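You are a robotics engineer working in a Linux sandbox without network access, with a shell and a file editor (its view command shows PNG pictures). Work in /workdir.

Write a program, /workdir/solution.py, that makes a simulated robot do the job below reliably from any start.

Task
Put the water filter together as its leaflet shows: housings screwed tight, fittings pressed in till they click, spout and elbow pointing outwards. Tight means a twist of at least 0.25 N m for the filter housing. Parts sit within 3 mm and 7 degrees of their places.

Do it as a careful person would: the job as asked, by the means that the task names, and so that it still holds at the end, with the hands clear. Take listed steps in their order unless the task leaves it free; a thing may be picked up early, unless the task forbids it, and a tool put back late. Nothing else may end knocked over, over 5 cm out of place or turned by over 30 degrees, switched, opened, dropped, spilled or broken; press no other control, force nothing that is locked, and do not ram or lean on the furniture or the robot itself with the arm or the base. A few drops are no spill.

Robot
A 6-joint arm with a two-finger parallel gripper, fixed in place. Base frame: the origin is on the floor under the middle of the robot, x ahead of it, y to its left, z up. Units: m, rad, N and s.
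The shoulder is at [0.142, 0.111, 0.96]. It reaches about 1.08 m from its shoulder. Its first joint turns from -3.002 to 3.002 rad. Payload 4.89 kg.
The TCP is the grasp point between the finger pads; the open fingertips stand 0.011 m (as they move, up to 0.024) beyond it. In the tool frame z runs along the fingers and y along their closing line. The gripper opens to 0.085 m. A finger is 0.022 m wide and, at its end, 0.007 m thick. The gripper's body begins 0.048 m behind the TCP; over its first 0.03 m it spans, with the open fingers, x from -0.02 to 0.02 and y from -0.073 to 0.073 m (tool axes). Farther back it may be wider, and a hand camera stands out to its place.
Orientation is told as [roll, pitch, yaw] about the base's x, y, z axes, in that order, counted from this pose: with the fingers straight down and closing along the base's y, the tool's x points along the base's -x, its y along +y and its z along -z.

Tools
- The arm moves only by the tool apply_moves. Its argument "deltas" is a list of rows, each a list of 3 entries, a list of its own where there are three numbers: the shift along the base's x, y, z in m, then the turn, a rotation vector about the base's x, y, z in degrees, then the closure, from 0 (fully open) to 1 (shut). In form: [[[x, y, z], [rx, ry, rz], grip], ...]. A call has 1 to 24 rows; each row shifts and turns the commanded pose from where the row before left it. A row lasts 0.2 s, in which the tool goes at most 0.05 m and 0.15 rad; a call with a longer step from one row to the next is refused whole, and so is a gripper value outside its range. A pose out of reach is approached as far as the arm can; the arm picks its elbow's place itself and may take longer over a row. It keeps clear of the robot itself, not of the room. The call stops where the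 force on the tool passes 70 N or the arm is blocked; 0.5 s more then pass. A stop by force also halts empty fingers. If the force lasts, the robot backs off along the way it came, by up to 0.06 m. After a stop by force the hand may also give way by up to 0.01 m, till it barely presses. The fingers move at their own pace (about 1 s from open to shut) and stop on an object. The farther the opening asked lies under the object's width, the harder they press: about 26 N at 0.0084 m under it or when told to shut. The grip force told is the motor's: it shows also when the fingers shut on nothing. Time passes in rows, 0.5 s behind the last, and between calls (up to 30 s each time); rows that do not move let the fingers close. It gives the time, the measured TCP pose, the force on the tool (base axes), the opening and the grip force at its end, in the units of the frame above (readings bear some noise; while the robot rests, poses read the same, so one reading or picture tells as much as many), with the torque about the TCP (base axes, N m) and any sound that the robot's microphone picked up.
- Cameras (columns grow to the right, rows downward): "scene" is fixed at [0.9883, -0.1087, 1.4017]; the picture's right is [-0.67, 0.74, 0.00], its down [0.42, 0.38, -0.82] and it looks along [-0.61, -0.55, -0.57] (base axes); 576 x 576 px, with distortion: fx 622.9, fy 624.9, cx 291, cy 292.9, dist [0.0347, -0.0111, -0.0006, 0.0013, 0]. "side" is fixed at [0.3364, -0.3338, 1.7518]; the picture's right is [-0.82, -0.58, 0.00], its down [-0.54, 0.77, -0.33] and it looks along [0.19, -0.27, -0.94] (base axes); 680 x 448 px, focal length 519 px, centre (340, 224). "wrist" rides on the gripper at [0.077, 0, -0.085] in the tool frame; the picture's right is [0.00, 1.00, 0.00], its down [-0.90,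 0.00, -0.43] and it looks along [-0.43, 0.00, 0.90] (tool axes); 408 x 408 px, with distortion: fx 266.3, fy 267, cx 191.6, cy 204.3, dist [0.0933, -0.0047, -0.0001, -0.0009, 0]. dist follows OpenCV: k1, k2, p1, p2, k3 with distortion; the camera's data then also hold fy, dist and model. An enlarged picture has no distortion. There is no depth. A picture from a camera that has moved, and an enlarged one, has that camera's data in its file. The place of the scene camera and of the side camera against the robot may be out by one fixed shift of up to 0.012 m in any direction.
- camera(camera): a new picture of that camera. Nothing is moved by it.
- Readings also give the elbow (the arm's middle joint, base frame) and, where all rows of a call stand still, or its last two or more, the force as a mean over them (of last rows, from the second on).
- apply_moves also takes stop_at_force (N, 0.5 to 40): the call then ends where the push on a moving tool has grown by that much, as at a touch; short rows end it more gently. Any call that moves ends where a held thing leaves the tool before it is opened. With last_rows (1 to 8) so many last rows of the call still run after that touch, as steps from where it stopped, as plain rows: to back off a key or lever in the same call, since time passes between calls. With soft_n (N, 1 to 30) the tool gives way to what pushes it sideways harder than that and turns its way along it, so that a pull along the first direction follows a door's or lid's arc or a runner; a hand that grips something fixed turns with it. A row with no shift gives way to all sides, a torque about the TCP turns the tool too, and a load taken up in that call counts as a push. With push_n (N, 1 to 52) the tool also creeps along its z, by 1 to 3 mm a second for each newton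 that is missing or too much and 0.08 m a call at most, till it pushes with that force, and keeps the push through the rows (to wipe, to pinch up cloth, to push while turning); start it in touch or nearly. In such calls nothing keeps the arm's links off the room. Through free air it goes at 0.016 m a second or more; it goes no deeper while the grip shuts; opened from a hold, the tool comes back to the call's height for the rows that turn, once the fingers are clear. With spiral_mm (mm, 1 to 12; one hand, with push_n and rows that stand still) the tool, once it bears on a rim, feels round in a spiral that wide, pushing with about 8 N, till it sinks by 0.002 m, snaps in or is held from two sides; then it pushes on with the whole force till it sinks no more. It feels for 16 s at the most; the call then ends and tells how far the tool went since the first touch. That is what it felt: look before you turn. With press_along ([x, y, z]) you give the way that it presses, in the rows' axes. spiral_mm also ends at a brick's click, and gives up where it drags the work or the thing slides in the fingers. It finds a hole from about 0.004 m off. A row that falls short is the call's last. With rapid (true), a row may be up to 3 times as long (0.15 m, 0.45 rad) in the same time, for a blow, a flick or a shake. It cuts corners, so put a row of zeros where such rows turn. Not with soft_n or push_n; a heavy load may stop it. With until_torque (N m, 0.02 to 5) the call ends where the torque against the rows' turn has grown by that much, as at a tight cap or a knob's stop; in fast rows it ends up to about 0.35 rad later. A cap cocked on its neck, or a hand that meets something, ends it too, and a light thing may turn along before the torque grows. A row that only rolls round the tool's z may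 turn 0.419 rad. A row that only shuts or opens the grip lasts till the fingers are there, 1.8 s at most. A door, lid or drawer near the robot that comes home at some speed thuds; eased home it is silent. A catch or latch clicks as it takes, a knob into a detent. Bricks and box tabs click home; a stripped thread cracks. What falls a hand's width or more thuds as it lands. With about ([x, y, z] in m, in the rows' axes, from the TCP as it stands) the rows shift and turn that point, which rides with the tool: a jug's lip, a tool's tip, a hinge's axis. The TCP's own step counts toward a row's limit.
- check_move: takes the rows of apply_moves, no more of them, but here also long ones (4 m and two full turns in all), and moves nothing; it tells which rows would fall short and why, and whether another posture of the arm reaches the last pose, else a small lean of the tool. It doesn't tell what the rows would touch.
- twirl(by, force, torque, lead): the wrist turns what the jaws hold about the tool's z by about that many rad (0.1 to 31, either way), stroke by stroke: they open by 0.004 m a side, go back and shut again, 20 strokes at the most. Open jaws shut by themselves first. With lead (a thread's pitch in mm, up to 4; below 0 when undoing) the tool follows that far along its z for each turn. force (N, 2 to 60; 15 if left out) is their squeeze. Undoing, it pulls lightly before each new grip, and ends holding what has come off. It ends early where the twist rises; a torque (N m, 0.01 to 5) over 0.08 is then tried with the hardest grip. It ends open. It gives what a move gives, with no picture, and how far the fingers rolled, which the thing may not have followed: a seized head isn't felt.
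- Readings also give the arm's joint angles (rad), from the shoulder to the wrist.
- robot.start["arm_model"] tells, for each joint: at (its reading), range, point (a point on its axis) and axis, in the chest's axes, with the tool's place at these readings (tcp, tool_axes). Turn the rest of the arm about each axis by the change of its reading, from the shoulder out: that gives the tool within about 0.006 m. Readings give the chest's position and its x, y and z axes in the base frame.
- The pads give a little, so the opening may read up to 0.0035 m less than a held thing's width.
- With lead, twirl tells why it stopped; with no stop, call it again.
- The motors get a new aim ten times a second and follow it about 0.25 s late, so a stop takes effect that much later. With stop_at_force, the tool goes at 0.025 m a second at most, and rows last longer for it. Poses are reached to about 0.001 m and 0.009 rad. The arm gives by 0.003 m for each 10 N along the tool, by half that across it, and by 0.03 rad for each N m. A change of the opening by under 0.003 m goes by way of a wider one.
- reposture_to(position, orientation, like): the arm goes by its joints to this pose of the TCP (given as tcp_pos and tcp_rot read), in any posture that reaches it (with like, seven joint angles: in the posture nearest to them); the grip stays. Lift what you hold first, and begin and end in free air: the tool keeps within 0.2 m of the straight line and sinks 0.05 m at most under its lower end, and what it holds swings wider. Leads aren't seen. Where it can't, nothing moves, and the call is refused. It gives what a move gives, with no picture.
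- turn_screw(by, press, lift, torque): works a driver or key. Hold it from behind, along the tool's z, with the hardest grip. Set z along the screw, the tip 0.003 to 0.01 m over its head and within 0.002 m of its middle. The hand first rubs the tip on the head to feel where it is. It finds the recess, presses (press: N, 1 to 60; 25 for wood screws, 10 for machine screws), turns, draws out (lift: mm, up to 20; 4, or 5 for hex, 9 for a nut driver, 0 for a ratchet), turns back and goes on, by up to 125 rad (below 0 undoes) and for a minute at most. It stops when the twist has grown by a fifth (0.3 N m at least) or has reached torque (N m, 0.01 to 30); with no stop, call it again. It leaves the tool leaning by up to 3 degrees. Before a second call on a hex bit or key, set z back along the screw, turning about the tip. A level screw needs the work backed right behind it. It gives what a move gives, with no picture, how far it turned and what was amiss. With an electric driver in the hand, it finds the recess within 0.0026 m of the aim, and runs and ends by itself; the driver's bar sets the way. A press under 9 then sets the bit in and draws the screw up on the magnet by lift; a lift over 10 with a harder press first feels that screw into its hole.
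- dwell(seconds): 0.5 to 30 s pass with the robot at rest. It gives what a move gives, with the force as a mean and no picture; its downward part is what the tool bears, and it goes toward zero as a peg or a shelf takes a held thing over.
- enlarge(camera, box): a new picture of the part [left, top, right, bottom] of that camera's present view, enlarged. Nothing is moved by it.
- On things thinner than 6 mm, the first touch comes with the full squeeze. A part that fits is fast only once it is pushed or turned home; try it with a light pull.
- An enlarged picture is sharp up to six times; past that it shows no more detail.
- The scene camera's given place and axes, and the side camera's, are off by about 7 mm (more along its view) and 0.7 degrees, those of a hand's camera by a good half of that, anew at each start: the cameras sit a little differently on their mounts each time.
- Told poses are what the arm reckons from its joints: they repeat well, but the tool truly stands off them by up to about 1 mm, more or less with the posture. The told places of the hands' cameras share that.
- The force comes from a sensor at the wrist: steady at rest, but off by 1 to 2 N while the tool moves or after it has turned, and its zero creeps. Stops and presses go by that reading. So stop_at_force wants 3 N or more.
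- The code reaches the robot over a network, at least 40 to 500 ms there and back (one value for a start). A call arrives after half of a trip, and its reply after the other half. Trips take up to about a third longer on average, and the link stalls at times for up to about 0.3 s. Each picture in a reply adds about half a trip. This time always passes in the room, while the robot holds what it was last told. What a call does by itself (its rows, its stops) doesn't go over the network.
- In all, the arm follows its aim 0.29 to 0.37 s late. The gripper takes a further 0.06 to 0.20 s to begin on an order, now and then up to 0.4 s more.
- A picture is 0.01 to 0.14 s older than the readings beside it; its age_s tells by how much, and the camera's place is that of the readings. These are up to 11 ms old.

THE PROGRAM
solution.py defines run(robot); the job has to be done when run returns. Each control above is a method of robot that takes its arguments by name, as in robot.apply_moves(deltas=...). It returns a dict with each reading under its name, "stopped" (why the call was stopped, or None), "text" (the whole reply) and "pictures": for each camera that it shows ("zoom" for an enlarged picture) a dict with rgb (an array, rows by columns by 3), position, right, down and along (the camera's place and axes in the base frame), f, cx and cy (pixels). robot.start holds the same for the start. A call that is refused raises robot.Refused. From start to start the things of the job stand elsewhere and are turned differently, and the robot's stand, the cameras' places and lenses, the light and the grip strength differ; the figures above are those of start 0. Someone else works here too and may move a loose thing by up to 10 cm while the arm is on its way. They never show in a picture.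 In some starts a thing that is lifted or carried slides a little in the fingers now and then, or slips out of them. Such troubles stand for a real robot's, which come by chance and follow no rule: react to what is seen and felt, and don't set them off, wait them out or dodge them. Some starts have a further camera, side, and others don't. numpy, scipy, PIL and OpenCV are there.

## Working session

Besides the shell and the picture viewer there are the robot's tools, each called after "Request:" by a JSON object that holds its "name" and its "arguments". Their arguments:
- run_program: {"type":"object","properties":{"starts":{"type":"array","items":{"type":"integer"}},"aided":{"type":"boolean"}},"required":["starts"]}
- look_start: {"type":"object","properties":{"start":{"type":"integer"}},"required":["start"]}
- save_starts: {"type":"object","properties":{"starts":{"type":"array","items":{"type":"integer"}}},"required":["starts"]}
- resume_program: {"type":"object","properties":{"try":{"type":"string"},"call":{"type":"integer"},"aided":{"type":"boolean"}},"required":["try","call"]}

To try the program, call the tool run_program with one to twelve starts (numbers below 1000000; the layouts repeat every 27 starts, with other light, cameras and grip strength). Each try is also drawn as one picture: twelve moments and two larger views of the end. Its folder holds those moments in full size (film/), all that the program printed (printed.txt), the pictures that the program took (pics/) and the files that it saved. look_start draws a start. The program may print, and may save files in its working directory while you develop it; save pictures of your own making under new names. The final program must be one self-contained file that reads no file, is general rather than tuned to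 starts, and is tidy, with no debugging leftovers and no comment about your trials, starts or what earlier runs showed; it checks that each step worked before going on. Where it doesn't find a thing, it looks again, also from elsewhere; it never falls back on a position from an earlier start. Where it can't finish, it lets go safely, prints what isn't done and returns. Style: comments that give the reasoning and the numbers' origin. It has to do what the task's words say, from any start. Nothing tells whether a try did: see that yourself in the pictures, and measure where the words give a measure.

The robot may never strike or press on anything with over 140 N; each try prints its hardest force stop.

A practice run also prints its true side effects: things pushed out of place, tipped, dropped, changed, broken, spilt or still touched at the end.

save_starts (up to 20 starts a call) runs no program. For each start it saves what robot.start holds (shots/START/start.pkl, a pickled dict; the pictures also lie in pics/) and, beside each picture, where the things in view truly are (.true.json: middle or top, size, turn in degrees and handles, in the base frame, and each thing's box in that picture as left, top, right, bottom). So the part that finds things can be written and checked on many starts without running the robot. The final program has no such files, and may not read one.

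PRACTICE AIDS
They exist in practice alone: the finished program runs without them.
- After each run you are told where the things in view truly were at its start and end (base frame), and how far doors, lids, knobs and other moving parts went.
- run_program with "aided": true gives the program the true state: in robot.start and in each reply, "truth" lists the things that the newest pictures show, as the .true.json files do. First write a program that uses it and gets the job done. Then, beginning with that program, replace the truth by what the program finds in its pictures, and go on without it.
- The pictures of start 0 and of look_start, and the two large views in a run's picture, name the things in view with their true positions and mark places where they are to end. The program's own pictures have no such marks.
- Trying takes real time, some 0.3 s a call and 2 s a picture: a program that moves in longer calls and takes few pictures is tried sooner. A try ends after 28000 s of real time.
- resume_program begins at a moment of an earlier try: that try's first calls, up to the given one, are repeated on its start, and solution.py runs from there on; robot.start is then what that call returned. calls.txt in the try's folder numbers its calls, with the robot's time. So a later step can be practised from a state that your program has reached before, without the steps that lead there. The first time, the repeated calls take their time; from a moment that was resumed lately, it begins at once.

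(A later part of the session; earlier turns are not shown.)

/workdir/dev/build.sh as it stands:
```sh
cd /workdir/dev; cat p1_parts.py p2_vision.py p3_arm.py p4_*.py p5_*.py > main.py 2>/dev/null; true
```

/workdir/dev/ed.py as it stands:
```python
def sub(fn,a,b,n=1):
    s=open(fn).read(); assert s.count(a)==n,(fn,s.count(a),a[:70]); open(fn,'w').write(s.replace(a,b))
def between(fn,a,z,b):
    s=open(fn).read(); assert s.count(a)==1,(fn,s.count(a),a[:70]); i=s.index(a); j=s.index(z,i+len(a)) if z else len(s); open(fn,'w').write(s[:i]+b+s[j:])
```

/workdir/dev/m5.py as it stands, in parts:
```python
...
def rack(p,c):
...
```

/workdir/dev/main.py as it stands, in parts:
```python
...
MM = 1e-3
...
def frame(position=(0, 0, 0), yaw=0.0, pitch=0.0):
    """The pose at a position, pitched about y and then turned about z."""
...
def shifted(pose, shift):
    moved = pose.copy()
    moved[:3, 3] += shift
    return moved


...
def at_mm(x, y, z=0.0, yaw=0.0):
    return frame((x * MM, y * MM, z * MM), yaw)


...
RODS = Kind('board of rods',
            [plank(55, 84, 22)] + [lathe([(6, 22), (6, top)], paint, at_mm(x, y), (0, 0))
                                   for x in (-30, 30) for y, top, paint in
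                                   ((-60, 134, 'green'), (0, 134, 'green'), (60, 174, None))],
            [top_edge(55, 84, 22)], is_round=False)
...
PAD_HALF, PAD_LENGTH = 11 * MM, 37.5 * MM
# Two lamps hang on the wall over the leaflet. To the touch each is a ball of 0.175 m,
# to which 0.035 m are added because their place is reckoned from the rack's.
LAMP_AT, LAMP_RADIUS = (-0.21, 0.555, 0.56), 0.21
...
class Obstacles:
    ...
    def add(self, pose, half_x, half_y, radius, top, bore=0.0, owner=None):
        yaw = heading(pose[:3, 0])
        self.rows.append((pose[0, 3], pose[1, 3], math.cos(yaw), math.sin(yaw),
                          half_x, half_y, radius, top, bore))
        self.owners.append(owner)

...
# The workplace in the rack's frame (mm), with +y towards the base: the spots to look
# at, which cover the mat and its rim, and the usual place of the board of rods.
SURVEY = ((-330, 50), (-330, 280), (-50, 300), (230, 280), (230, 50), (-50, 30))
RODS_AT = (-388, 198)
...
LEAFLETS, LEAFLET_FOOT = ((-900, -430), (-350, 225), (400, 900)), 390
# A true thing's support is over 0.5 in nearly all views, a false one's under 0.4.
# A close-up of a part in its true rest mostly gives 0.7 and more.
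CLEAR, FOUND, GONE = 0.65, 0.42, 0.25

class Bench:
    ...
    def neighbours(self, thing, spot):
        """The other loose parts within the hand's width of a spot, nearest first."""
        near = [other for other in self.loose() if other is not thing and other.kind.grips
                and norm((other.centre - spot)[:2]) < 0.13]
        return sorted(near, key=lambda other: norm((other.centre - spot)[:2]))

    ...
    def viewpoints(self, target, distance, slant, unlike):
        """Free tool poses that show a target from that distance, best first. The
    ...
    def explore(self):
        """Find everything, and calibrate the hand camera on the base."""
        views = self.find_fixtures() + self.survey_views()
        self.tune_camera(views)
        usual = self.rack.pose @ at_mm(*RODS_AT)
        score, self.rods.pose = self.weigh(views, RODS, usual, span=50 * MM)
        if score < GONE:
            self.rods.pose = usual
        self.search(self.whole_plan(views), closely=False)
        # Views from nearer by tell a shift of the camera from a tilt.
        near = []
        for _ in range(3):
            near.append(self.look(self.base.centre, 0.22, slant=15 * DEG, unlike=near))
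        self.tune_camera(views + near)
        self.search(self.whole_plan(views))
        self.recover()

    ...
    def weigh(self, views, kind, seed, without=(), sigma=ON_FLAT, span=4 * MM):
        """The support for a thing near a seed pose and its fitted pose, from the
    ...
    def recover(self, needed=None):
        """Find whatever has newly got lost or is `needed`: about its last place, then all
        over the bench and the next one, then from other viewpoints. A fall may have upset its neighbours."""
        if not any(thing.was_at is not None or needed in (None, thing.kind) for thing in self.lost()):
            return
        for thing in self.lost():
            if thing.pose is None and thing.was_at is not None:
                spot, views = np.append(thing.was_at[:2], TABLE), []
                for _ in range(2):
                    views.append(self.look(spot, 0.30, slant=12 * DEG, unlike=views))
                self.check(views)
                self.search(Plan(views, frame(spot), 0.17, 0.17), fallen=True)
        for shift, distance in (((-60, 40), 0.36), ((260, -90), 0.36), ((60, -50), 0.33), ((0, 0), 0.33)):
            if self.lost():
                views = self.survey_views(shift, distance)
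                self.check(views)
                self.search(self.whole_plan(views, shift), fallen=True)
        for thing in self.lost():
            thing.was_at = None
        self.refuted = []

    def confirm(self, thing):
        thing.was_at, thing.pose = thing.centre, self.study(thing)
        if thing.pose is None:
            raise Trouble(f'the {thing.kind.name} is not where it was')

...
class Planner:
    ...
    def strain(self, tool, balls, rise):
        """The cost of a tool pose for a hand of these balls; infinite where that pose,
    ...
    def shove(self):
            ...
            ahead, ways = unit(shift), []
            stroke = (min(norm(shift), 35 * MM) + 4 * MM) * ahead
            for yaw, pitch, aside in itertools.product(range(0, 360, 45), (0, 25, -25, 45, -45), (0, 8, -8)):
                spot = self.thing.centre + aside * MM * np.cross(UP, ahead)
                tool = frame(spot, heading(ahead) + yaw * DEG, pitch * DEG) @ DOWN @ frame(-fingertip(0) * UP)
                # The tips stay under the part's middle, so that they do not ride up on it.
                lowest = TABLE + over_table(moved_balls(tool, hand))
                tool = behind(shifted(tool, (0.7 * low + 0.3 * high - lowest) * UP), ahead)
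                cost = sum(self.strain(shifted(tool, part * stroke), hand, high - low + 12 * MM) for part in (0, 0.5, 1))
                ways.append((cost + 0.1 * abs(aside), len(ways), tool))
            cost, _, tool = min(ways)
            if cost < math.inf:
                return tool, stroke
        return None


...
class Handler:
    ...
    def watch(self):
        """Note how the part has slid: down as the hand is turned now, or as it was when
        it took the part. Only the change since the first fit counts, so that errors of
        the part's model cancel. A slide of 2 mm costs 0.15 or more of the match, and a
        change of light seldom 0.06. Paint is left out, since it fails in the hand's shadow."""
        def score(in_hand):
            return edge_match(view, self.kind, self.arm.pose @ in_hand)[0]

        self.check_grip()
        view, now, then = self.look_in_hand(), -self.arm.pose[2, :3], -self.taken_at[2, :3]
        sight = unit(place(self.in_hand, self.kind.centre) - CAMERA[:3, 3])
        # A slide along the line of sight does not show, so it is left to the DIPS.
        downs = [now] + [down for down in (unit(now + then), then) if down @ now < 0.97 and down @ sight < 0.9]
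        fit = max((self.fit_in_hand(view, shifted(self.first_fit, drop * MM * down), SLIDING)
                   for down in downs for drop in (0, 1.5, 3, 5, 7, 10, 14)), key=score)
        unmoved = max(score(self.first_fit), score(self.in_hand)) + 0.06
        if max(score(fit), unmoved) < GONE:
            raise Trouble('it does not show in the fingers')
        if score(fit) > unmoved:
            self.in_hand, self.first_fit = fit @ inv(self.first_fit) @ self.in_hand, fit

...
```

Request:
{"name": "resume_program", "arguments": {"try": "030_start63", "call": 61, "aided": true}}

```text
start 63: the program ran to its end; ended at 148 s after 28 calls; force stops 0; side effects: none; picture: runs/031_start63/film.png
truly, at the start (base frame, m): filter base middle [0.5, -0.343, 0.771], turned -135.0 degrees; housing seal middle [0.633, -0.382, 0.743], turned -15.0 degrees; sediment cartridge middle [0.557, -0.071, 0.789], turned 25.0 degrees; cartridge bung middle [0.742, -0.229, 0.749], turned 86.0 degrees; housing seal middle [0.574, -0.442, 0.743], turned -143.0 degrees; carbon cartridge middle [0.661, -0.14, 0.789], turned -106.0 degrees; cartridge bung middle [0.728, -0.169, 0.749], turned 89.0 degrees; housing seal middle [0.544, -0.555, 0.743], turned -144.0 degrees; mineral cartridge middle [0.842, -0.276, 0.789], turned 51.0 degrees; cartridge bung middle [0.326, -0.228, 0.749], turned -54.0 degrees; filter housing middle [0.214, -0.418, 0.809], turned 107.0 degrees; filter housing middle [0.333, -0.454, 0.809], turned -56.0 degrees; filter housing middle [0.477, -0.613, 0.809], turned 140.0 degrees; inlet elbow middle [0.497, -0.175, 0.749], turned 4.0 degrees; pressure meter middle [0.321, -0.355, 0.76], turned -109.0 degrees; flush stopper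 middle [0.471, -0.237, 0.756], turned 12.0 degrees
truly, at the end (base frame, m): filter base middle [0.5, -0.343, 0.771], turned -135.0 degrees; housing seal middle [0.633, -0.382, 0.743], turned -15.0 degrees; sediment cartridge middle [0.557, -0.071, 0.789], turned 25.0 degrees; cartridge bung middle [0.742, -0.229, 0.749], turned 86.0 degrees; housing seal middle [0.581, -0.3, 0.771], turned -113.0 degrees; carbon cartridge middle [0.661, -0.14, 0.789], turned -106.0 degrees; cartridge bung middle [0.728, -0.169, 0.749], turned 89.0 degrees; housing seal middle [0.544, -0.555, 0.743], turned -144.0 degrees; mineral cartridge middle [0.842, -0.276, 0.789], turned 51.0 degrees; cartridge bung middle [0.326, -0.228, 0.749], turned -54.0 degrees; filter housing middle [0.214, -0.418, 0.809], turned 107.0 degrees; filter housing middle [0.333, -0.454, 0.809], turned -56.0 degrees; filter housing middle [0.477, -0.613, 0.809], turned 140.0 degrees; inlet elbow middle [0.497, -0.175, 0.749], turned 4.0 degrees; pressure meter middle [0.321, -0.355, 0.76], turned -109.0 degrees; flush stopper middle [0.471, -0.237, 0.756], turned 12.0 degrees
```

```bash
cd /workdir; cut -c1-170 runs/031_start63/log.txt
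```

```text
  65  113 study seal True best 0.92 moved[-0.1 0.1 0.0]err[-0.4 1.1 -0.2] tilt 0/0
  65  113 take seal cost 1.6 0,0,0,0 lean 0,0 play 0.006 -> ('filter base', '[-88.0 27.0 28.0]')
  73  125   hover [-0.3 -0.4] open 54.0/54.5 settle [0.4 -0.1 0.0] [-0.6 0.1 0.3] score 0.90 err[-0.3 0.6 -1.2] tilt 1/1
  76  130   watch best 0.82 slid [-0.1 0.2 -3.1] [-0.1 -0.2 0.5] open 54.0 err[-0.0 0.1 -0.9] tilt 0/1
  77  130   sight [-0.2 -0.1]
  79  136   press 4 left [-0.2 -0.1 0.6] F [0.0 -0.1 -0.1] []
  83  142   sight [0.0 -0.4]
  83  142   inspect ok best 0.93 err[0.1 0.7 -0.3] tilt 0/0
  83  142 MOUNT seal True real 41
```

```bash
cd /workdir/dev; cat p2_vision.py
```

```text
# --------------------------------------------------------------------------
# Vision
# --------------------------------------------------------------------------

# Hue range in degrees and saturation range of each paint under white light.
PAINTS = {'red': (-18, 11, 0.45, 1), 'orange': (11, 36, 0.52, 1), 'yellow': (33, 66, 0.45, 1),
          'green': (85, 170, 0.25, 1), 'sky': (190, 217, 0.42, 1), 'blue': (214, 245, 0.45, 1),
          'wood': (15, 50, 0.15, 0.7), 'glass': (150, 240, 0.04, 0.55)}


def step(value, edge, width):
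    """A soft comparison: 0 well under the edge, 1 well over it."""
    return np.clip(0.5 + (value - edge) / width, 0, 1)


def sample(image, pixels):
    """Bilinear values at pixels of shape (n, m, 2); 0 outside the picture."""
    return cv2.remap(image, pixels.astype(np.float32), None, cv2.INTER_LINEAR)


def colour_slopes(rgb):
    """Squared colour gradient as (cos, sin) of its doubled direction, so that an
    edge counts whichever side is brighter. Logarithms make an edge as strong in
    the hand's shadow as in the light."""
    log = np.log(rgb.astype(np.float32) + 15)
    colour = np.dstack([0.8 * log.mean(axis=2), log[..., 0] - log[..., 1], log[..., 2] - log[..., 1]])
    gx, gy = cv2.Sobel(colour, -1, 1, 0) / 8, cv2.Sobel(colour, -1, 0, 1) / 8
    return np.dstack([(gx * gx - gy * gy).sum(axis=2), 2 * (gx * gy).sum(axis=2)])


def paint_masks(rgb, gains):
    """How well each pixel agrees with each paint, as bytes to save memory."""
    smooth = cv2.GaussianBlur(rgb.astype(np.float32), (0, 0), 0.9)
    hue, saturation, value = cv2.split(cv2.cvtColor((smooth + 3) * gains, cv2.COLOR_RGB2HSV))
    level = value / np.median(value)  # the exposure differs from picture to picture
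    masks = {'black': step(-level, -0.75, 0.4) * step(-saturation, -0.45, 0.2),
             'white': step(level, 0.5, 0.3) * step(-saturation, -0.2, 0.12),
             'steel': step(-saturation, -0.35, 0.2)}
    # Glare clips the strongest channel: it pales a paint and turns orange yellowish.
    # Deep shadow pales a paint too.
    glare, shade = step(smooth.max(axis=2), 240, 20), step(-smooth.max(axis=2), -65, 30)
    for name, (first, last, pale, deep) in PAINTS.items():
        pale, last = pale * (1 - 0.45 * glare - 0.25 * shade), last + 12 * (name == 'orange') * glare
        away = np.abs((hue - (first + last) / 2 + 180) % 360 - 180)
        masks[name] = (step(-away, (first - last) / 2, 6) * step(saturation, pale, pale / 3)
                       * step(-saturation, -deep - 0.05, 0.1))
    return {name: (255 * mask).round().astype(np.uint8) for name, mask in masks.items()}


class View:
    """An undistorted picture with its camera. `mount` corrects the told camera
    pose, `gains` undo the colour cast and `hand` lists solids that block the view."""

    def __init__(self, picture, mount=np.eye(4), gains=(1, 1, 1), hand=()):
        left, _, right = np.linalg.svd(np.column_stack(
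            [picture['right'], picture['down'], picture['along']]))
        self.told = frame(picture['position'])
        self.told[:3, :3] = left @ right
        self.rgb, self.f = picture['rgb'], picture['f']
        self.middle = np.array([picture['cx'], picture['cy']])
        if 'dist' in picture:
            lens = np.array([[self.f, 0, picture['cx']], [0, picture['fy'], picture['cy']], [0, 0, 1]])
            plain = lens.copy()
            plain[1, 1] = self.f
            self.rgb = cv2.undistort(self.rgb, lens, np.asarray(picture['dist'], float), None, plain)
        self.size = np.array(self.rgb.shape[1::-1])
        self.hand = list(hand)
        self.correct(mount, gains)

    def correct(self, mount, gains):
        self.pose = self.told @ mount
        self.eye, self.axes = self.pose[:3, 3], self.pose[:3, :3]
        self.gains, self.masks = np.asarray(gains, np.float32), None

    def project(self, points):
        local = (points - self.eye) @ self.axes
        return self.middle + self.f * local[..., :2] / np.maximum(local[..., 2:], 1e-3)

    def inside(self, pixels, margin=4):
        return np.all((pixels > margin) & (pixels < self.size - 1 - margin), axis=-1)

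    def on_level(self, pixels, z):
        """Where the rays of pixels meet the height z."""
        plane = (np.asarray(pixels) - self.middle) / self.f
        rays = np.concatenate([plane, np.ones(plane.shape[:-1] + (1,))], -1) @ self.axes.T
        return self.eye + rays * (z - self.eye[2]) / np.minimum(rays[..., 2:], -1e-3)

    def scale(self, point):
        """Pixels per metre at a point."""
        return self.f / max((point - self.eye) @ self.axes[:, 2], 1e-3)

    def paint(self, name, pixels=None):
        """How well the given pixels, or all, agree with a paint, from 0 to 1."""
        if self.masks is None:
            self.masks = paint_masks(self.rgb, self.gains)
        mask = self.masks[name] if pixels is None else sample(self.masks[name], pixels)
        return mask * np.float32(1 / 255)

    @cached_property
    def free(self):
        """1 where the hand does not block the picture."""
        mask = np.zeros(self.rgb.shape[:2], np.uint8)
        mask[3:-3, 3:-3] = 1
        for solid, pose in self.hand:
            hull = cv2.convexHull(self.project(place(pose, solid.points)).astype(np.int32))
            cv2.fillConvexPoly(mask, hull, 0)
        return mask

    @cached_property
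    def slopes(self):
        return colour_slopes(cv2.GaussianBlur(self.rgb.astype(np.float32), (0, 0), 0.7))

    @cached_property
    def grain(self):
        """The gradient that an edge must exceed to stand out from the noise."""
        return max(0.025, 2.5 * math.sqrt(np.median(norm(self.slopes, axis=2))))

    @cached_property
    def lines(self):
        """Edge directions with all clear edges equally strong, spread a little."""
        even = self.slopes / (norm(self.slopes, axis=2, keepdims=True) + self.grain ** 2)
        return cv2.GaussianBlur(even.astype(np.float32), (0, 0), 1.0)

    def edges(self, pixels, normals, reach):
        """Offset along the normals to the likeliest edge, and its weight in 0..1."""
        offsets = np.arange(-reach - 1, reach + 1.1, 0.5)
        slopes = sample(self.slopes, pixels[:, None] + offsets[None, :, None] * normals[:, None])
        along = np.sqrt(np.maximum(0, np.einsum('ijk,ik->ij', slopes, doubled(normals))))
        peak = along[:, 2:-2] * (along[:, 2:-2] >= np.maximum(along[:, 1:-3], along[:, 3:-1]))
        best = 2 + np.argmax(peak * np.exp(-(offsets[2:-2] / reach) ** 2), axis=1)
        rows = np.arange(len(pixels))
        before, top, after = along[rows, best - 2], along[rows, best], along[rows, best + 2]
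        fine = np.clip(0.5 * (after - before) / np.maximum(2 * top - before - after, 1e-9), -0.5, 0.5)
        strength = peak[rows, best - 2] ** 2
        return offsets[best] + fine, strength / (strength + self.grain ** 2)


def mosaic(tiles):
    """One picture from enlarged tiles that were taken at one pose, the top left first."""
    first, last = tiles[0], tiles[-1]
    middle = np.array([first['cx'], first['cy']])
    size = middle + (last['rgb'].shape[0] - np.array([last['cx'], last['cy']])) * first['f'] / last['f']
    rgb = np.zeros((int(size[1]), int(size[0]), 3), np.uint8)
    for tile in tiles:
        zoom = first['f'] / tile['f']
        warp = np.column_stack([zoom * np.eye(2), middle - zoom * np.array([tile['cx'], tile['cy']])])
        cv2.warpAffine(tile['rgb'], warp, rgb.shape[1::-1], rgb, borderMode=cv2.BORDER_TRANSPARENT)
    return dict(first, rgb=rgb)


def doubled(normals):
    return np.column_stack([normals[:, 0] ** 2 - normals[:, 1] ** 2,
                            2 * normals[:, 0] * normals[:, 1]])


def posed(things):
    return [(solid, thing.pose) for thing in things if thing.pose is not None
            for solid in thing.kind.solids]


def hidden(eye, points, solids, beyond=0.0):
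    """Which points lie behind one of the (solid, pose) pairs, seen from the eye.
    Solids are shrunk by 0.4 mm so that they do not hide their own surface. With
    `beyond`, a solid up to that far behind a point counts as well."""
    length = norm(points - eye, axis=1)
    rays = (points - eye) / length[:, None]
    covered = np.zeros(len(points), bool)
    for solid, pose in solids:
        to_centre = place(pose, solid.centre) - eye
        near = to_centre @ to_centre - (rays @ to_centre) ** 2 < solid.radius ** 2
        near &= ~covered
        if solid.bore or not near.any():
            continue
        normals = solid.planes[:, :3] @ pose[:3, :3].T
        outside = normals @ (eye - pose[:3, 3]) + solid.planes[:, 3] + 0.4 * MM
        rate = rays[near] @ normals.T
        cross = -outside / np.where(np.abs(rate) < 1e-9, 1e-9, rate)
        enter = np.where(rate < 0, cross, 0).max(axis=1)
        leave = np.where(rate >= 0, cross, np.inf).min(axis=1)
        covered[near] = (enter < leave) & (enter < length[near] + beyond)
    return covered


def outline(view, kind, pose, others=()):
    """The visible points of a thing's outline and marks, with their normals in
    the picture, and the share of them that is neither covered nor out of frame."""
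    loops = []
    # The base's plate is left out: its bevel, foot and shadow look all alike.
    for solid in kind.solids[kind is BASE:]:
        points = place(pose, solid.points)
        loops.append(points[cv2.convexHull(view.project(points).astype(np.float32),
                                           returnPoints=False).ravel()])
    rims = len(loops)
    loops += [place(pose, mark) for mark in kind.marks]
    spacing = max(2.0, view.scale(place(pose, kind.centre)) * min(kind.radius, 0.06) / 20)
    found, normals, is_mark = [], [], []
    for index, loop in enumerate(loops):
        loop = np.vstack([loop, loop[:1]])
        sides = np.diff(view.project(loop), axis=0)
        lengths = np.maximum(norm(sides, axis=1), 1e-9)
        ends = np.cumsum(lengths)
        spots = np.arange(spacing / 2, ends[-1], max(spacing, ends[-1] / 200))
        side = np.searchsorted(ends, spots)
        part = ((ends[side] - spots) / lengths[side])[:, None]
        found.append(loop[side] * part + loop[side + 1] * (1 - part))
        normals.append(sides[side, ::-1] * (1, -1) / lengths[side, None])
        is_mark.append(np.full(len(spots), index >= rims))
    points, normals, is_mark = np.vstack(found), np.vstack(normals), np.concatenate(is_mark)
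    # Where two solids of a small part overlap, their paint leaves no edge.
    own = [(solid, pose) for solid in kind.solids]
    keep = ~hidden(view.eye, points, own)
    if kind is not BASE:
        rim = keep & ~is_mark
        keep[rim] = ~hidden(view.eye, points[rim], own, beyond=0.05)
    points, normals = points[keep], normals[keep]
    seen = view.inside(view.project(points))
    seen[seen] = ~hidden(view.eye, points[seen], view.hand + list(others))
    return points[seen], normals[seen], seen.mean() if len(seen) else 0.0


def paint_match(view, kind, pose, others=()):
    """The mean agreement of the thing's visible skin with its paints."""
    solids = [(solid, pose) for solid in kind.solids] + view.hand + list(others)
    points = place(pose, np.vstack([skin for _, skin in kind.dabs]))
    pixels = view.project(points)
    seen = view.inside(pixels) & ~hidden(view.eye, points, solids)
    paints = np.concatenate([[paint] * len(skin) for paint, skin in kind.dabs])
    shares = [view.paint(paint, pixels[seen & (paints == paint)][None]).mean()
              for paint in sorted(set(paints[seen]))]
    return np.mean(shares) if shares else 0.5


def edge_match(view, kind, pose, others=()):
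    """How well a thing's outline lies on a view's edges (0..1), and how much of it shows."""
    points, normals, share = outline(view, kind, pose, others)
    if len(points) < 10:
        return 0.0, 0.0
    offset, weight = view.edges(view.project(points), normals, 2.5)
    slack = 1.0 + 0.3 * MM * view.scale(points.mean(axis=0))
    return np.mean(weight * np.exp(-(offset / slack) ** 2)) / kind.clarity, share


def match(view, kind, pose, others=()):
    """As edge_match, but the paint has to agree as well."""
    edges, share = edge_match(view, kind, pose, others)
    return edges * min(1.0, 0.15 + 1.2 * paint_match(view, kind, pose, others)), share


def support(views, kind, pose, others=()):
    """The match over several views, each weighted by how much it shows. It is
    lowered where all together show little, since a few edges match by chance."""
    scores, shares = np.array([match(view, kind, pose, others) for view in views]).T
    weights = shares ** 2 + 1e-9
    return scores @ weights / weights.sum() * min(1.0, shares.sum() / 0.7)


def edge_equations(view, kind, pose, others, reach):
    """For each outline point: where it is, how its offset in the picture grows
    with a shift in space, that offset to the nearest edge, and a weight."""
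    points, normals, _ = outline(view, kind, pose, others)
    if len(points) < 10:
        return np.zeros((0, 3)), np.zeros((0, 3)), np.zeros(0), np.zeros(0)
    pixels = view.project(points)
    offset, weight = view.edges(pixels, normals, reach)
    depth = (points - view.eye) @ view.axes[:, 2]
    lean = -np.sum(normals * (pixels - view.middle), axis=1) / view.f
    gradient = np.column_stack([normals, lean]) @ view.axes.T * (view.f / depth)[:, None]
    # Neighbouring points err alike: a view counts as 40 points of 0.7 px at most.
    return points, gradient, offset, weight * min(1.0, 40 / len(points)) / 0.7 ** 2


def solve(rows, offsets, weights, sigma, so_far, reach):
    """Robust least squares with a prior of the given sigma about the start."""
    prior = np.diag(1 / np.square(sigma))
    change = np.zeros(len(sigma))
    for limit in (reach, reach / 2, reach / 3, reach / 3):
        scaled = rows.T * (weights / (1 + ((offsets - rows @ change) / max(limit, 0.7)) ** 2) ** 2)
        change = np.linalg.solve(scaled @ rows + prior, scaled @ offsets - prior @ so_far)
    return change


# Freedom of a fit: standard deviations of shifts along and turns about x, y, z.
FIXED = 1e-6
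ON_FLAT = (10 * MM, 10 * MM, FIXED, FIXED, FIXED, 20 * DEG)
ABOUT_FLAT = (10 * MM, 10 * MM, 1 * MM, FIXED, FIXED, 20 * DEG)
PROPPED = (10 * MM, 10 * MM, 3 * MM, 10 * DEG, 10 * DEG, 20 * DEG)
LEANING = (3 * MM, 3 * MM, 0.5 * MM, 2 * DEG, 2 * DEG, 20 * DEG)
SEATED = (0.2 * MM, 0.2 * MM, 5 * MM, 1 * DEG, 1 * DEG, 10 * DEG)
FREE = (10 * MM, 10 * MM, 10 * MM, 20 * DEG, 20 * DEG, 20 * DEG)


def refine(views, kind, pose, sigma, others=(), reaches=(4, 3, 2), axes=np.eye(3), pivot=None):
    """Move a pose until its outline lies on the views' edges. `sigma` holds along
    `axes`, and turns are about the point `pivot` of the thing."""
    so_far = np.zeros(6)
    for reach in reaches:
        about = place(pose, kind.centre if pivot is None else pivot)
        parts = [edge_equations(view, kind, pose, others, reach) for view in views]
        points, gradient, offsets, weights = (np.concatenate(part) for part in zip(*parts))
        rows = np.hstack([gradient @ axes, np.cross(points - about, gradient) @ axes])
        change = solve(rows, offsets, weights, sigma, so_far, reach)
        so_far += change
        pose = twist(axes @ change[:3], axes @ change[3:], about) @ pose
    return pose


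def slide(view, kind, pose, span, others=(), level=True):
    """Try the outline at all shifts up to `span` in the picture. Returns the best
    score and the pose moved there, on its level or else square to the view."""
    points, normals, share = outline(view, kind, pose, others)
    if len(points) < 10 or share < 0.2:
        return 0.0, pose
    every = max(1, len(points) // 90)
    pixels, direction = view.project(points[::every]), doubled(normals[::every])
    centre = place(pose, kind.centre)
    far = int(min(60, span * view.scale(centre))) + 1
    lines = cv2.copyMakeBorder(view.lines, far, far, far, far, cv2.BORDER_CONSTANT)
    scores = sum(lines[y:y + 2 * far + 1, x:x + 2 * far + 1] @ way.astype(np.float32)
                 for (x, y), way in zip(pixels.round().astype(int), direction)) / len(pixels)
    row, column = np.unravel_index(np.argmax(scores), scores.shape)
    shift = np.array([column - far, row - far])
    if level:
        move = view.on_level(view.project(centre) + shift, centre[2]) - centre
    else:
        move = view.axes[:, :2] @ shift / view.scale(centre)
    return scores[row, column], shifted(pose, move)


def calibrate(views, base, others=()):
    """Fit the hand camera's error on its mount together with the base's pose.
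    Views at several turns of the wrist tell the two apart. The priors are the
    task's figures for the hand camera: about 4 mm, more along its view, and
    0.4 degrees."""
    sigma = (4 * MM, 4 * MM, 8 * MM) + (0.5 * DEG,) * 3 + (20 * MM, 20 * MM, 5 * DEG)
    mount, so_far, sightings = np.eye(4), np.zeros(9), []
    # Each view first finds the base by itself, since they may disagree by 1 cm.
    for view in views:
        seen_at = refine([view], BASE, slide(view, BASE, base, 15 * MM, others)[1], FREE, others,
                         (6, 4, 3, 2))
        score, share = match(view, BASE, seen_at, others)
        if score > 0.4 and share > 0.4:
            sightings.append((view, inv(view.pose) @ seen_at))
    if len(sightings) < 3:
        raise Trouble('saw too little of the base to calibrate the camera')
    for number, reach in enumerate((8, 8, 3, 2, 2)):
        rows, offsets, weights = [], [], []
        for view, from_camera in sightings:
            view.correct(mount, view.gains)
            seen_at = view.pose @ from_camera if number < 2 else base
            points, gradient, offset, weight = edge_equations(view, BASE, seen_at, others, min(reach, 3))
            wanted = place(base @ inv(seen_at), points)
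            offsets.append(offset + np.sum(gradient * (points - wanted), axis=1))
            weights.append(weight)
            rows.append(np.hstack([-gradient @ view.axes,
                                   -np.cross(points - view.eye, gradient) @ view.axes,
                                   gradient[:, :2], np.cross(points - base[:3, 3], gradient)[:, 2:]]))
        change = solve(np.vstack(rows), np.concatenate(offsets), np.concatenate(weights),
                       sigma, so_far, reach)
        so_far += change
        mount = mount @ twist(change[:3], change[3:6])
        base = twist((*change[6:8], 0), (0, 0, change[8]), base[:3, 3]) @ base
    return mount, base


def white_gains(views, base):
    """Colour gains that make the base's plate grey, from its unclipped pixels."""
    spots = place(base, lattice(range(-125, 126, 10), (-12, -4, 56, 62), (PLATE_TOP,)))
    colours = np.vstack([sample(view.rgb, view.project(spots)[None])[0] for view in views]) * 1.0
    colours = colours[(colours.max(axis=1) < 245) & (colours.min(axis=1) > 60)]
    if len(colours) < 20:
        return np.ones(3)
    return 1 / np.median(colours / colours.mean(axis=1, keepdims=True), axis=0)


def blobs(view, mask, z, least, most):
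    """Middles, at the height z, of a mask's patches with an area in least..most."""
    _, _, stats, middles = cv2.connectedComponentsWithStats((mask > 0.5).astype(np.uint8))
    spots = view.on_level(middles[1:], z)
    return [spot for spot, area in zip(spots, stats[1:, cv2.CC_STAT_AREA])
            if area > 8 and least < area / view.scale(spot) ** 2 < most]


def find_base(view):
    """The base's pose from its yellow and green discs, or None. The discs cover
    about 9 cm2 each, less when seen aslant, and stand 176 mm apart."""
    level = TABLE + NECK_TOP * MM
    best, found = 0.3, None
    for yellow, green in itertools.product(blobs(view, view.paint('yellow'), level, 1.5e-4, 16e-4),
                                           blobs(view, view.paint('green'), level, 1.5e-4, 16e-4)):
        if abs(norm(green - yellow) - 176 * MM) < 18 * MM:
            pose = frame((yellow + green) / 2, heading(green - yellow)) @ at_mm(0, -27, -NECK_TOP)
            pose = refine([view], BASE, slide(view, BASE, pose, 8 * MM)[1], ON_FLAT)
            score = match(view, BASE, refine([view], BASE, pose, FREE))[0]
            if score > best:
                best, found = score, pose
    return found


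@lru_cache(maxsize=None)
def stencil(kind, attitude):
    """A thing so turned, from above: the height at which most of its edges lie, the
    points and normals of those edges, and (paint, points) pairs."""
    above = View({'rgb': np.zeros((1200, 1200, 3), np.uint8), 'f': 4000, 'cx': 600, 'cy': 600,
                  'position': 1.5 * UP, 'right': (1, 0, 0), 'down': (0, -1, 0), 'along': -UP})
    pose = kind.resting(*attitude)
    points, normals, _ = outline(above, kind, pose)
    height = np.quantile(points[:, 2], 0.6, method='nearest')
    level = np.abs(points[:, 2] - height) < 10 * MM
    dabs = {}
    for paint, skin in kind.dabs:
        skin = place(pose, skin)
        shows = ~hidden(above.eye, skin, posed([Thing(kind, pose)])) & (skin[:, 2] > height - 10 * MM)
        dabs.setdefault(paint, []).extend(skin[shows])
    return (height, points[level], normals[level] * (1, -1),
            [(paint, np.array(skin)) for paint, skin in dabs.items() if skin])


class Plan:
    """Several views merged into one from straight above, for a first search.
    Only what lies at the height asked for agrees between the views."""

    def __init__(self, views, pose, half_x, half_y, cell=2 * MM):
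        self.views, self.pose, self.cell = views, pose, cell
        x, y = np.meshgrid(np.arange(-half_x, half_x, cell), np.arange(-half_y, half_y, cell))
        self.spots = place(pose, np.dstack([x, y, np.zeros_like(x)]))

    def layers(self, height):
        """For each view, where the cells at that height appear and how much each
        counts: not at all behind the fingers, and less when seen aslant."""
        points = self.spots + height * UP
        for view in self.views:
            pixels = view.project(points).astype(np.float32)
            steep = unit(view.eye - points)[..., 2].astype(np.float32)
            yield view, pixels, sample(view.free, pixels) * steep ** 8

    def merge(self, height, paints):
        """Edge directions (as in View.lines) and paint agreements at a height."""
        lines, agreements, weights = 0.0, 0.0, 1e-3
        for view, pixels, weight in self.layers(height):
            shrink = max(0.5, 0.4 * self.cell * view.scale(self.pose[:3, 3]))
            slopes = colour_slopes(sample(cv2.GaussianBlur(view.rgb, (0, 0), shrink), pixels))
            even = slopes / (norm(slopes, axis=2, keepdims=True) + view.grain ** 2)
            lines = lines + weight[..., None] * even
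            agreements = agreements + weight * np.array([view.paint(paint, pixels) for paint in paints])
            weights = weights + weight
        return cv2.GaussianBlur(lines / weights[..., None], (0, 0), 0.6), agreements / weights

    def correlate(self, field, points, values):
        """For each cell, the mean of `values` times the field at `points` about it."""
        cells = np.round(points[:, :2] / self.cell).astype(int)
        reach = np.abs(cells).max()
        kernel = np.zeros((2 * reach + 1,) * 2, np.float32)
        np.add.at(kernel, (cells[:, 1] + reach, cells[:, 0] + reach), values / len(points))
        return cv2.filter2D(np.ascontiguousarray(field, np.float32), -1, kernel, borderType=cv2.BORDER_CONSTANT)

    def seeds(self, kind, attitude, count):
        """The likeliest poses of a thing with an attitude of (pitch, roll) in degrees."""
        rest, (height, points, normals, dabs) = kind.resting(*attitude), stencil(kind, attitude)
        lines, agreements = self.merge(height, [paint for paint, _ in dabs])
        upright = kind.is_round and abs(rest[2, 2]) > 0.99
        steps = 1 if upright else max(18, int(kind.radius / (0.9 * MM)))  # outer edges within 3 mm
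        best, yaws = np.zeros(lines.shape[:2], np.float32), np.zeros(lines.shape[:2])
        for yaw in np.arange(steps) * 2 * math.pi / steps:
            turn = frame(yaw=yaw)
            ways = doubled(normals @ turn[:2, :2].T)
            edges = sum(self.correlate(lines[..., k], place(turn, points), ways[:, k]) for k in (0, 1))
            paint = np.mean([self.correlate(agreement, place(turn, skin), 1.0)
                             for agreement, (_, skin) in zip(agreements, dabs)], axis=0)
            scores = (np.maximum(edges, 0) + 0.1) * (paint + 0.1)
            yaws[scores > best] = yaw
            best = np.maximum(best, scores)
        found, least = [], max(0.06, 0.25 * best.max())
        while len(found) < count and best.max() > least:
            row, column = np.unravel_index(np.argmax(best), best.shape)
            yaw = heading(self.pose[:3, 0]) + yaws[row, column]
            found.append(frame(self.spots[row, column], yaw) @ rest)
            cv2.circle(best, (int(column), int(row)), int(0.6 * kind.radius / self.cell), 0, -1)
        return found


def find_rack(views, base):
    """The rack's pose, with +y towards the base, or None. It is found by its row
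    of dark holes, 52 mm apart, since its wood is much like the bench's."""
    pitch, best, found = 52 * MM, 0.4, None
    for view in views:
        grey = cv2.GaussianBlur(view.rgb.mean(axis=2).astype(np.float32), (0, 0), 0.9)
        size = int(22 * MM * view.scale(base[:3, 3]))
        pits = grey < 0.75 * cv2.morphologyEx(grey, cv2.MORPH_CLOSE, np.ones((size, size)))
        spots = np.reshape(blobs(view, pits, TABLE + RACK_TOP * MM, 0.3e-4, 2.5e-4), (-1, 3))
        rows = {}
        for first, second in itertools.combinations(spots, 2):
            if abs(norm(second - first) - pitch) < 3 * MM:
                x, y, _ = place(inv(frame(first, heading(second - first))), spots).T
                count = np.round(x / pitch)
                in_row = (np.hypot(x - count * pitch, y) < 4 * MM) & (np.abs(count) < 7)
                if in_row.sum() >= 4:
                    rows[tuple(np.flatnonzero(in_row))] = spots[in_row][np.argsort(x[in_row])]
        for row in sorted(rows.values(), key=len)[-4:]:
            along = frame(row[0] - RACK_TOP * MM * UP, heading(row[-1] - row[0]))
            for missing in range(7 - round(norm(row[-1] - row[0]) / pitch)):
                pose = along @ at_mm(156 - 52 * missing, 0)
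                if place(inv(pose), base[:3, 3])[1] < 0:
                    pose = pose @ frame(yaw=math.pi)
                pose = refine([view], RACK, pose, ON_FLAT)
                score = match(view, RACK, pose)[0]
                if score > best:
                    best, found = score, pose
    return found
```

```bash
cd /workdir/dev; python -m pyflakes main.py 2>&1 | head; python - <<'E'
import ast,re,collections
src=open('main.py').read()
t=ast.parse(src)
names=collections.Counter(re.findall(r'[A-Za-z_][A-Za-z_0-9]*',re.sub(r'#.*','',src)))
defs=set()
for n in ast.walk(t):
    if isinstance(n,(ast.FunctionDef,ast.ClassDef)): defs.add(n.name)
    if isinstance(n,ast.Name) and isinstance(n.ctx,ast.Store): defs.add(n.id)
    if isinstance(n,ast.Attribute) and isinstance(n.ctx,ast.Store): defs.add(n.attr)
    if isinstance(n,ast.arg): defs.add(n.arg)
print([d for d in defs if names[d]<2])
# attributes stored but never loaded
st={n.attr for n in ast.walk(t) if isinstance(n,ast.Attribute) and isinstance(n.ctx,ast.Store)}
ld={n.attr for n in ast.walk(t) if isinstance(n,ast.Attribute) and isinstance(n.ctx,ast.Load)}
print('attrs',st-ld)
for f in ast.walk(t):
    if isinstance(f,ast.FunctionDef):
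        s={n.id for n in ast.walk(f) if isinstance(n,ast.Name) and isinstance(n.ctx,ast.Store)}|{a.arg for a in f.args.args}
        l={n.id for n in ast.walk(f) if isinstance(n,ast.Name) and isinstance(n.ctx,ast.Load)}
        u=s-l-{'_','self'}
        if u: print(f.name,u)
L=src.split('\n'); print(len(L),[(i+1,len(l)) for i,l in enumerate(L) if len(l)>118])
E
```

```text
python3.13: No module named pyflakes
['run']
attrs set()
2531 [(2048, 121)]
```

```bash
cd /workdir/dev; python - <<'E'
from ed import *
sub('p4_a_bench.py','''# A true thing's support is over 0.5 in nearly all views, a false one's under 0.4.
# A close-up of a part in its true rest mostly gives 0.7 and more.
''','''# Levels of support, which is about the share of an outline that the pictures confirm.
# Two thirds leave no doubt, clutter can supply up to 0.4 by chance, and even deep shadow
# leaves a true outline more than a quarter.
''')
sub('p4_a_bench.py','''# at, which cover the mat and its rim, and the usual place of the board of rods.''',
'''# at, which cover the mat and its rim, and the corner that the next job's board of rods
# takes up. The hand keeps out of that corner even if the board is not made out.''')
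sub('p4_a_bench.py','''        usual = self.rack.pose @ at_mm(*RODS_AT)
        score, self.rods.pose = self.weigh(views, RODS, usual, span=50 * MM)
        if score < GONE:
            self.rods.pose = usual
''','''        corner = self.rack.pose @ at_mm(*RODS_AT)
        score, pose = self.weigh(views, RODS, corner, span=50 * MM)
        self.rods.pose = pose if score > GONE else corner
''')
sub('p3_arm.py','''# Two lamps hang on the wall over the leaflet. To the touch each is a ball of 0.175 m,
# to which 0.035 m are added because their place is reckoned from the rack's.''','''# Two lamps hang on the wall over the leaflet. A radius of 0.175 m takes in their shades,
# and 0.035 m are added because their place is reckoned in the rack's frame.''')
sub('p4_c_hand.py','''the part's model cancel. A slide of 2 mm costs 0.15 or more of the match, and a
        change of light seldom 0.06. Paint is left out, since it fails in the hand's shadow."""''',
'''the part's model cancel. It has to better the match by 0.06, which is more than a
        change of light does. Paint is left out, since it fails in the hand's shadow."""''')
sub('p4_b_plan.py','''                cost = sum(self.strain(shifted(tool, part * stroke), hand, high - low + 12 * MM) for part in (0, 0.5, 1))
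''','''                cost = sum(self.strain(shifted(tool, part * stroke), hand, high - low + 12 * MM)
                           for part in (0, 0.5, 1))
''')
sub('p4_a_bench.py','''        """Find whatever has newly got lost or is `needed`: about its last place, then all
        over the bench and the next one, then from other viewpoints. A fall may have upset its neighbours."""''',
'''        """Find whatever has newly got lost or is `needed`: about its last place, then all
        over the bench and the next one, then from other viewpoints. Its neighbours are
        checked too, since a fall may have upset them."""''')
E
sh build.sh; python -c "import main"; grep -n -i "trial\|run [0-9]\|start [0-9]\|earlier\|debug\|todo\|open(\|pickle\|import " main.py; cp main.py ../solution.py; wc ../solution.py
```

```text
13:import itertools
14:import math
15:from collections import Counter, namedtuple
16:from functools import cached_property, lru_cache
18:import cv2
19:import numpy as np
20:from numpy.linalg import inv, norm
21:from scipy.optimize import linprog
22:from scipy.spatial import ConvexHull
23:from scipy.spatial.transform import Rotation
  2533  16832 131333 ../solution.py
```

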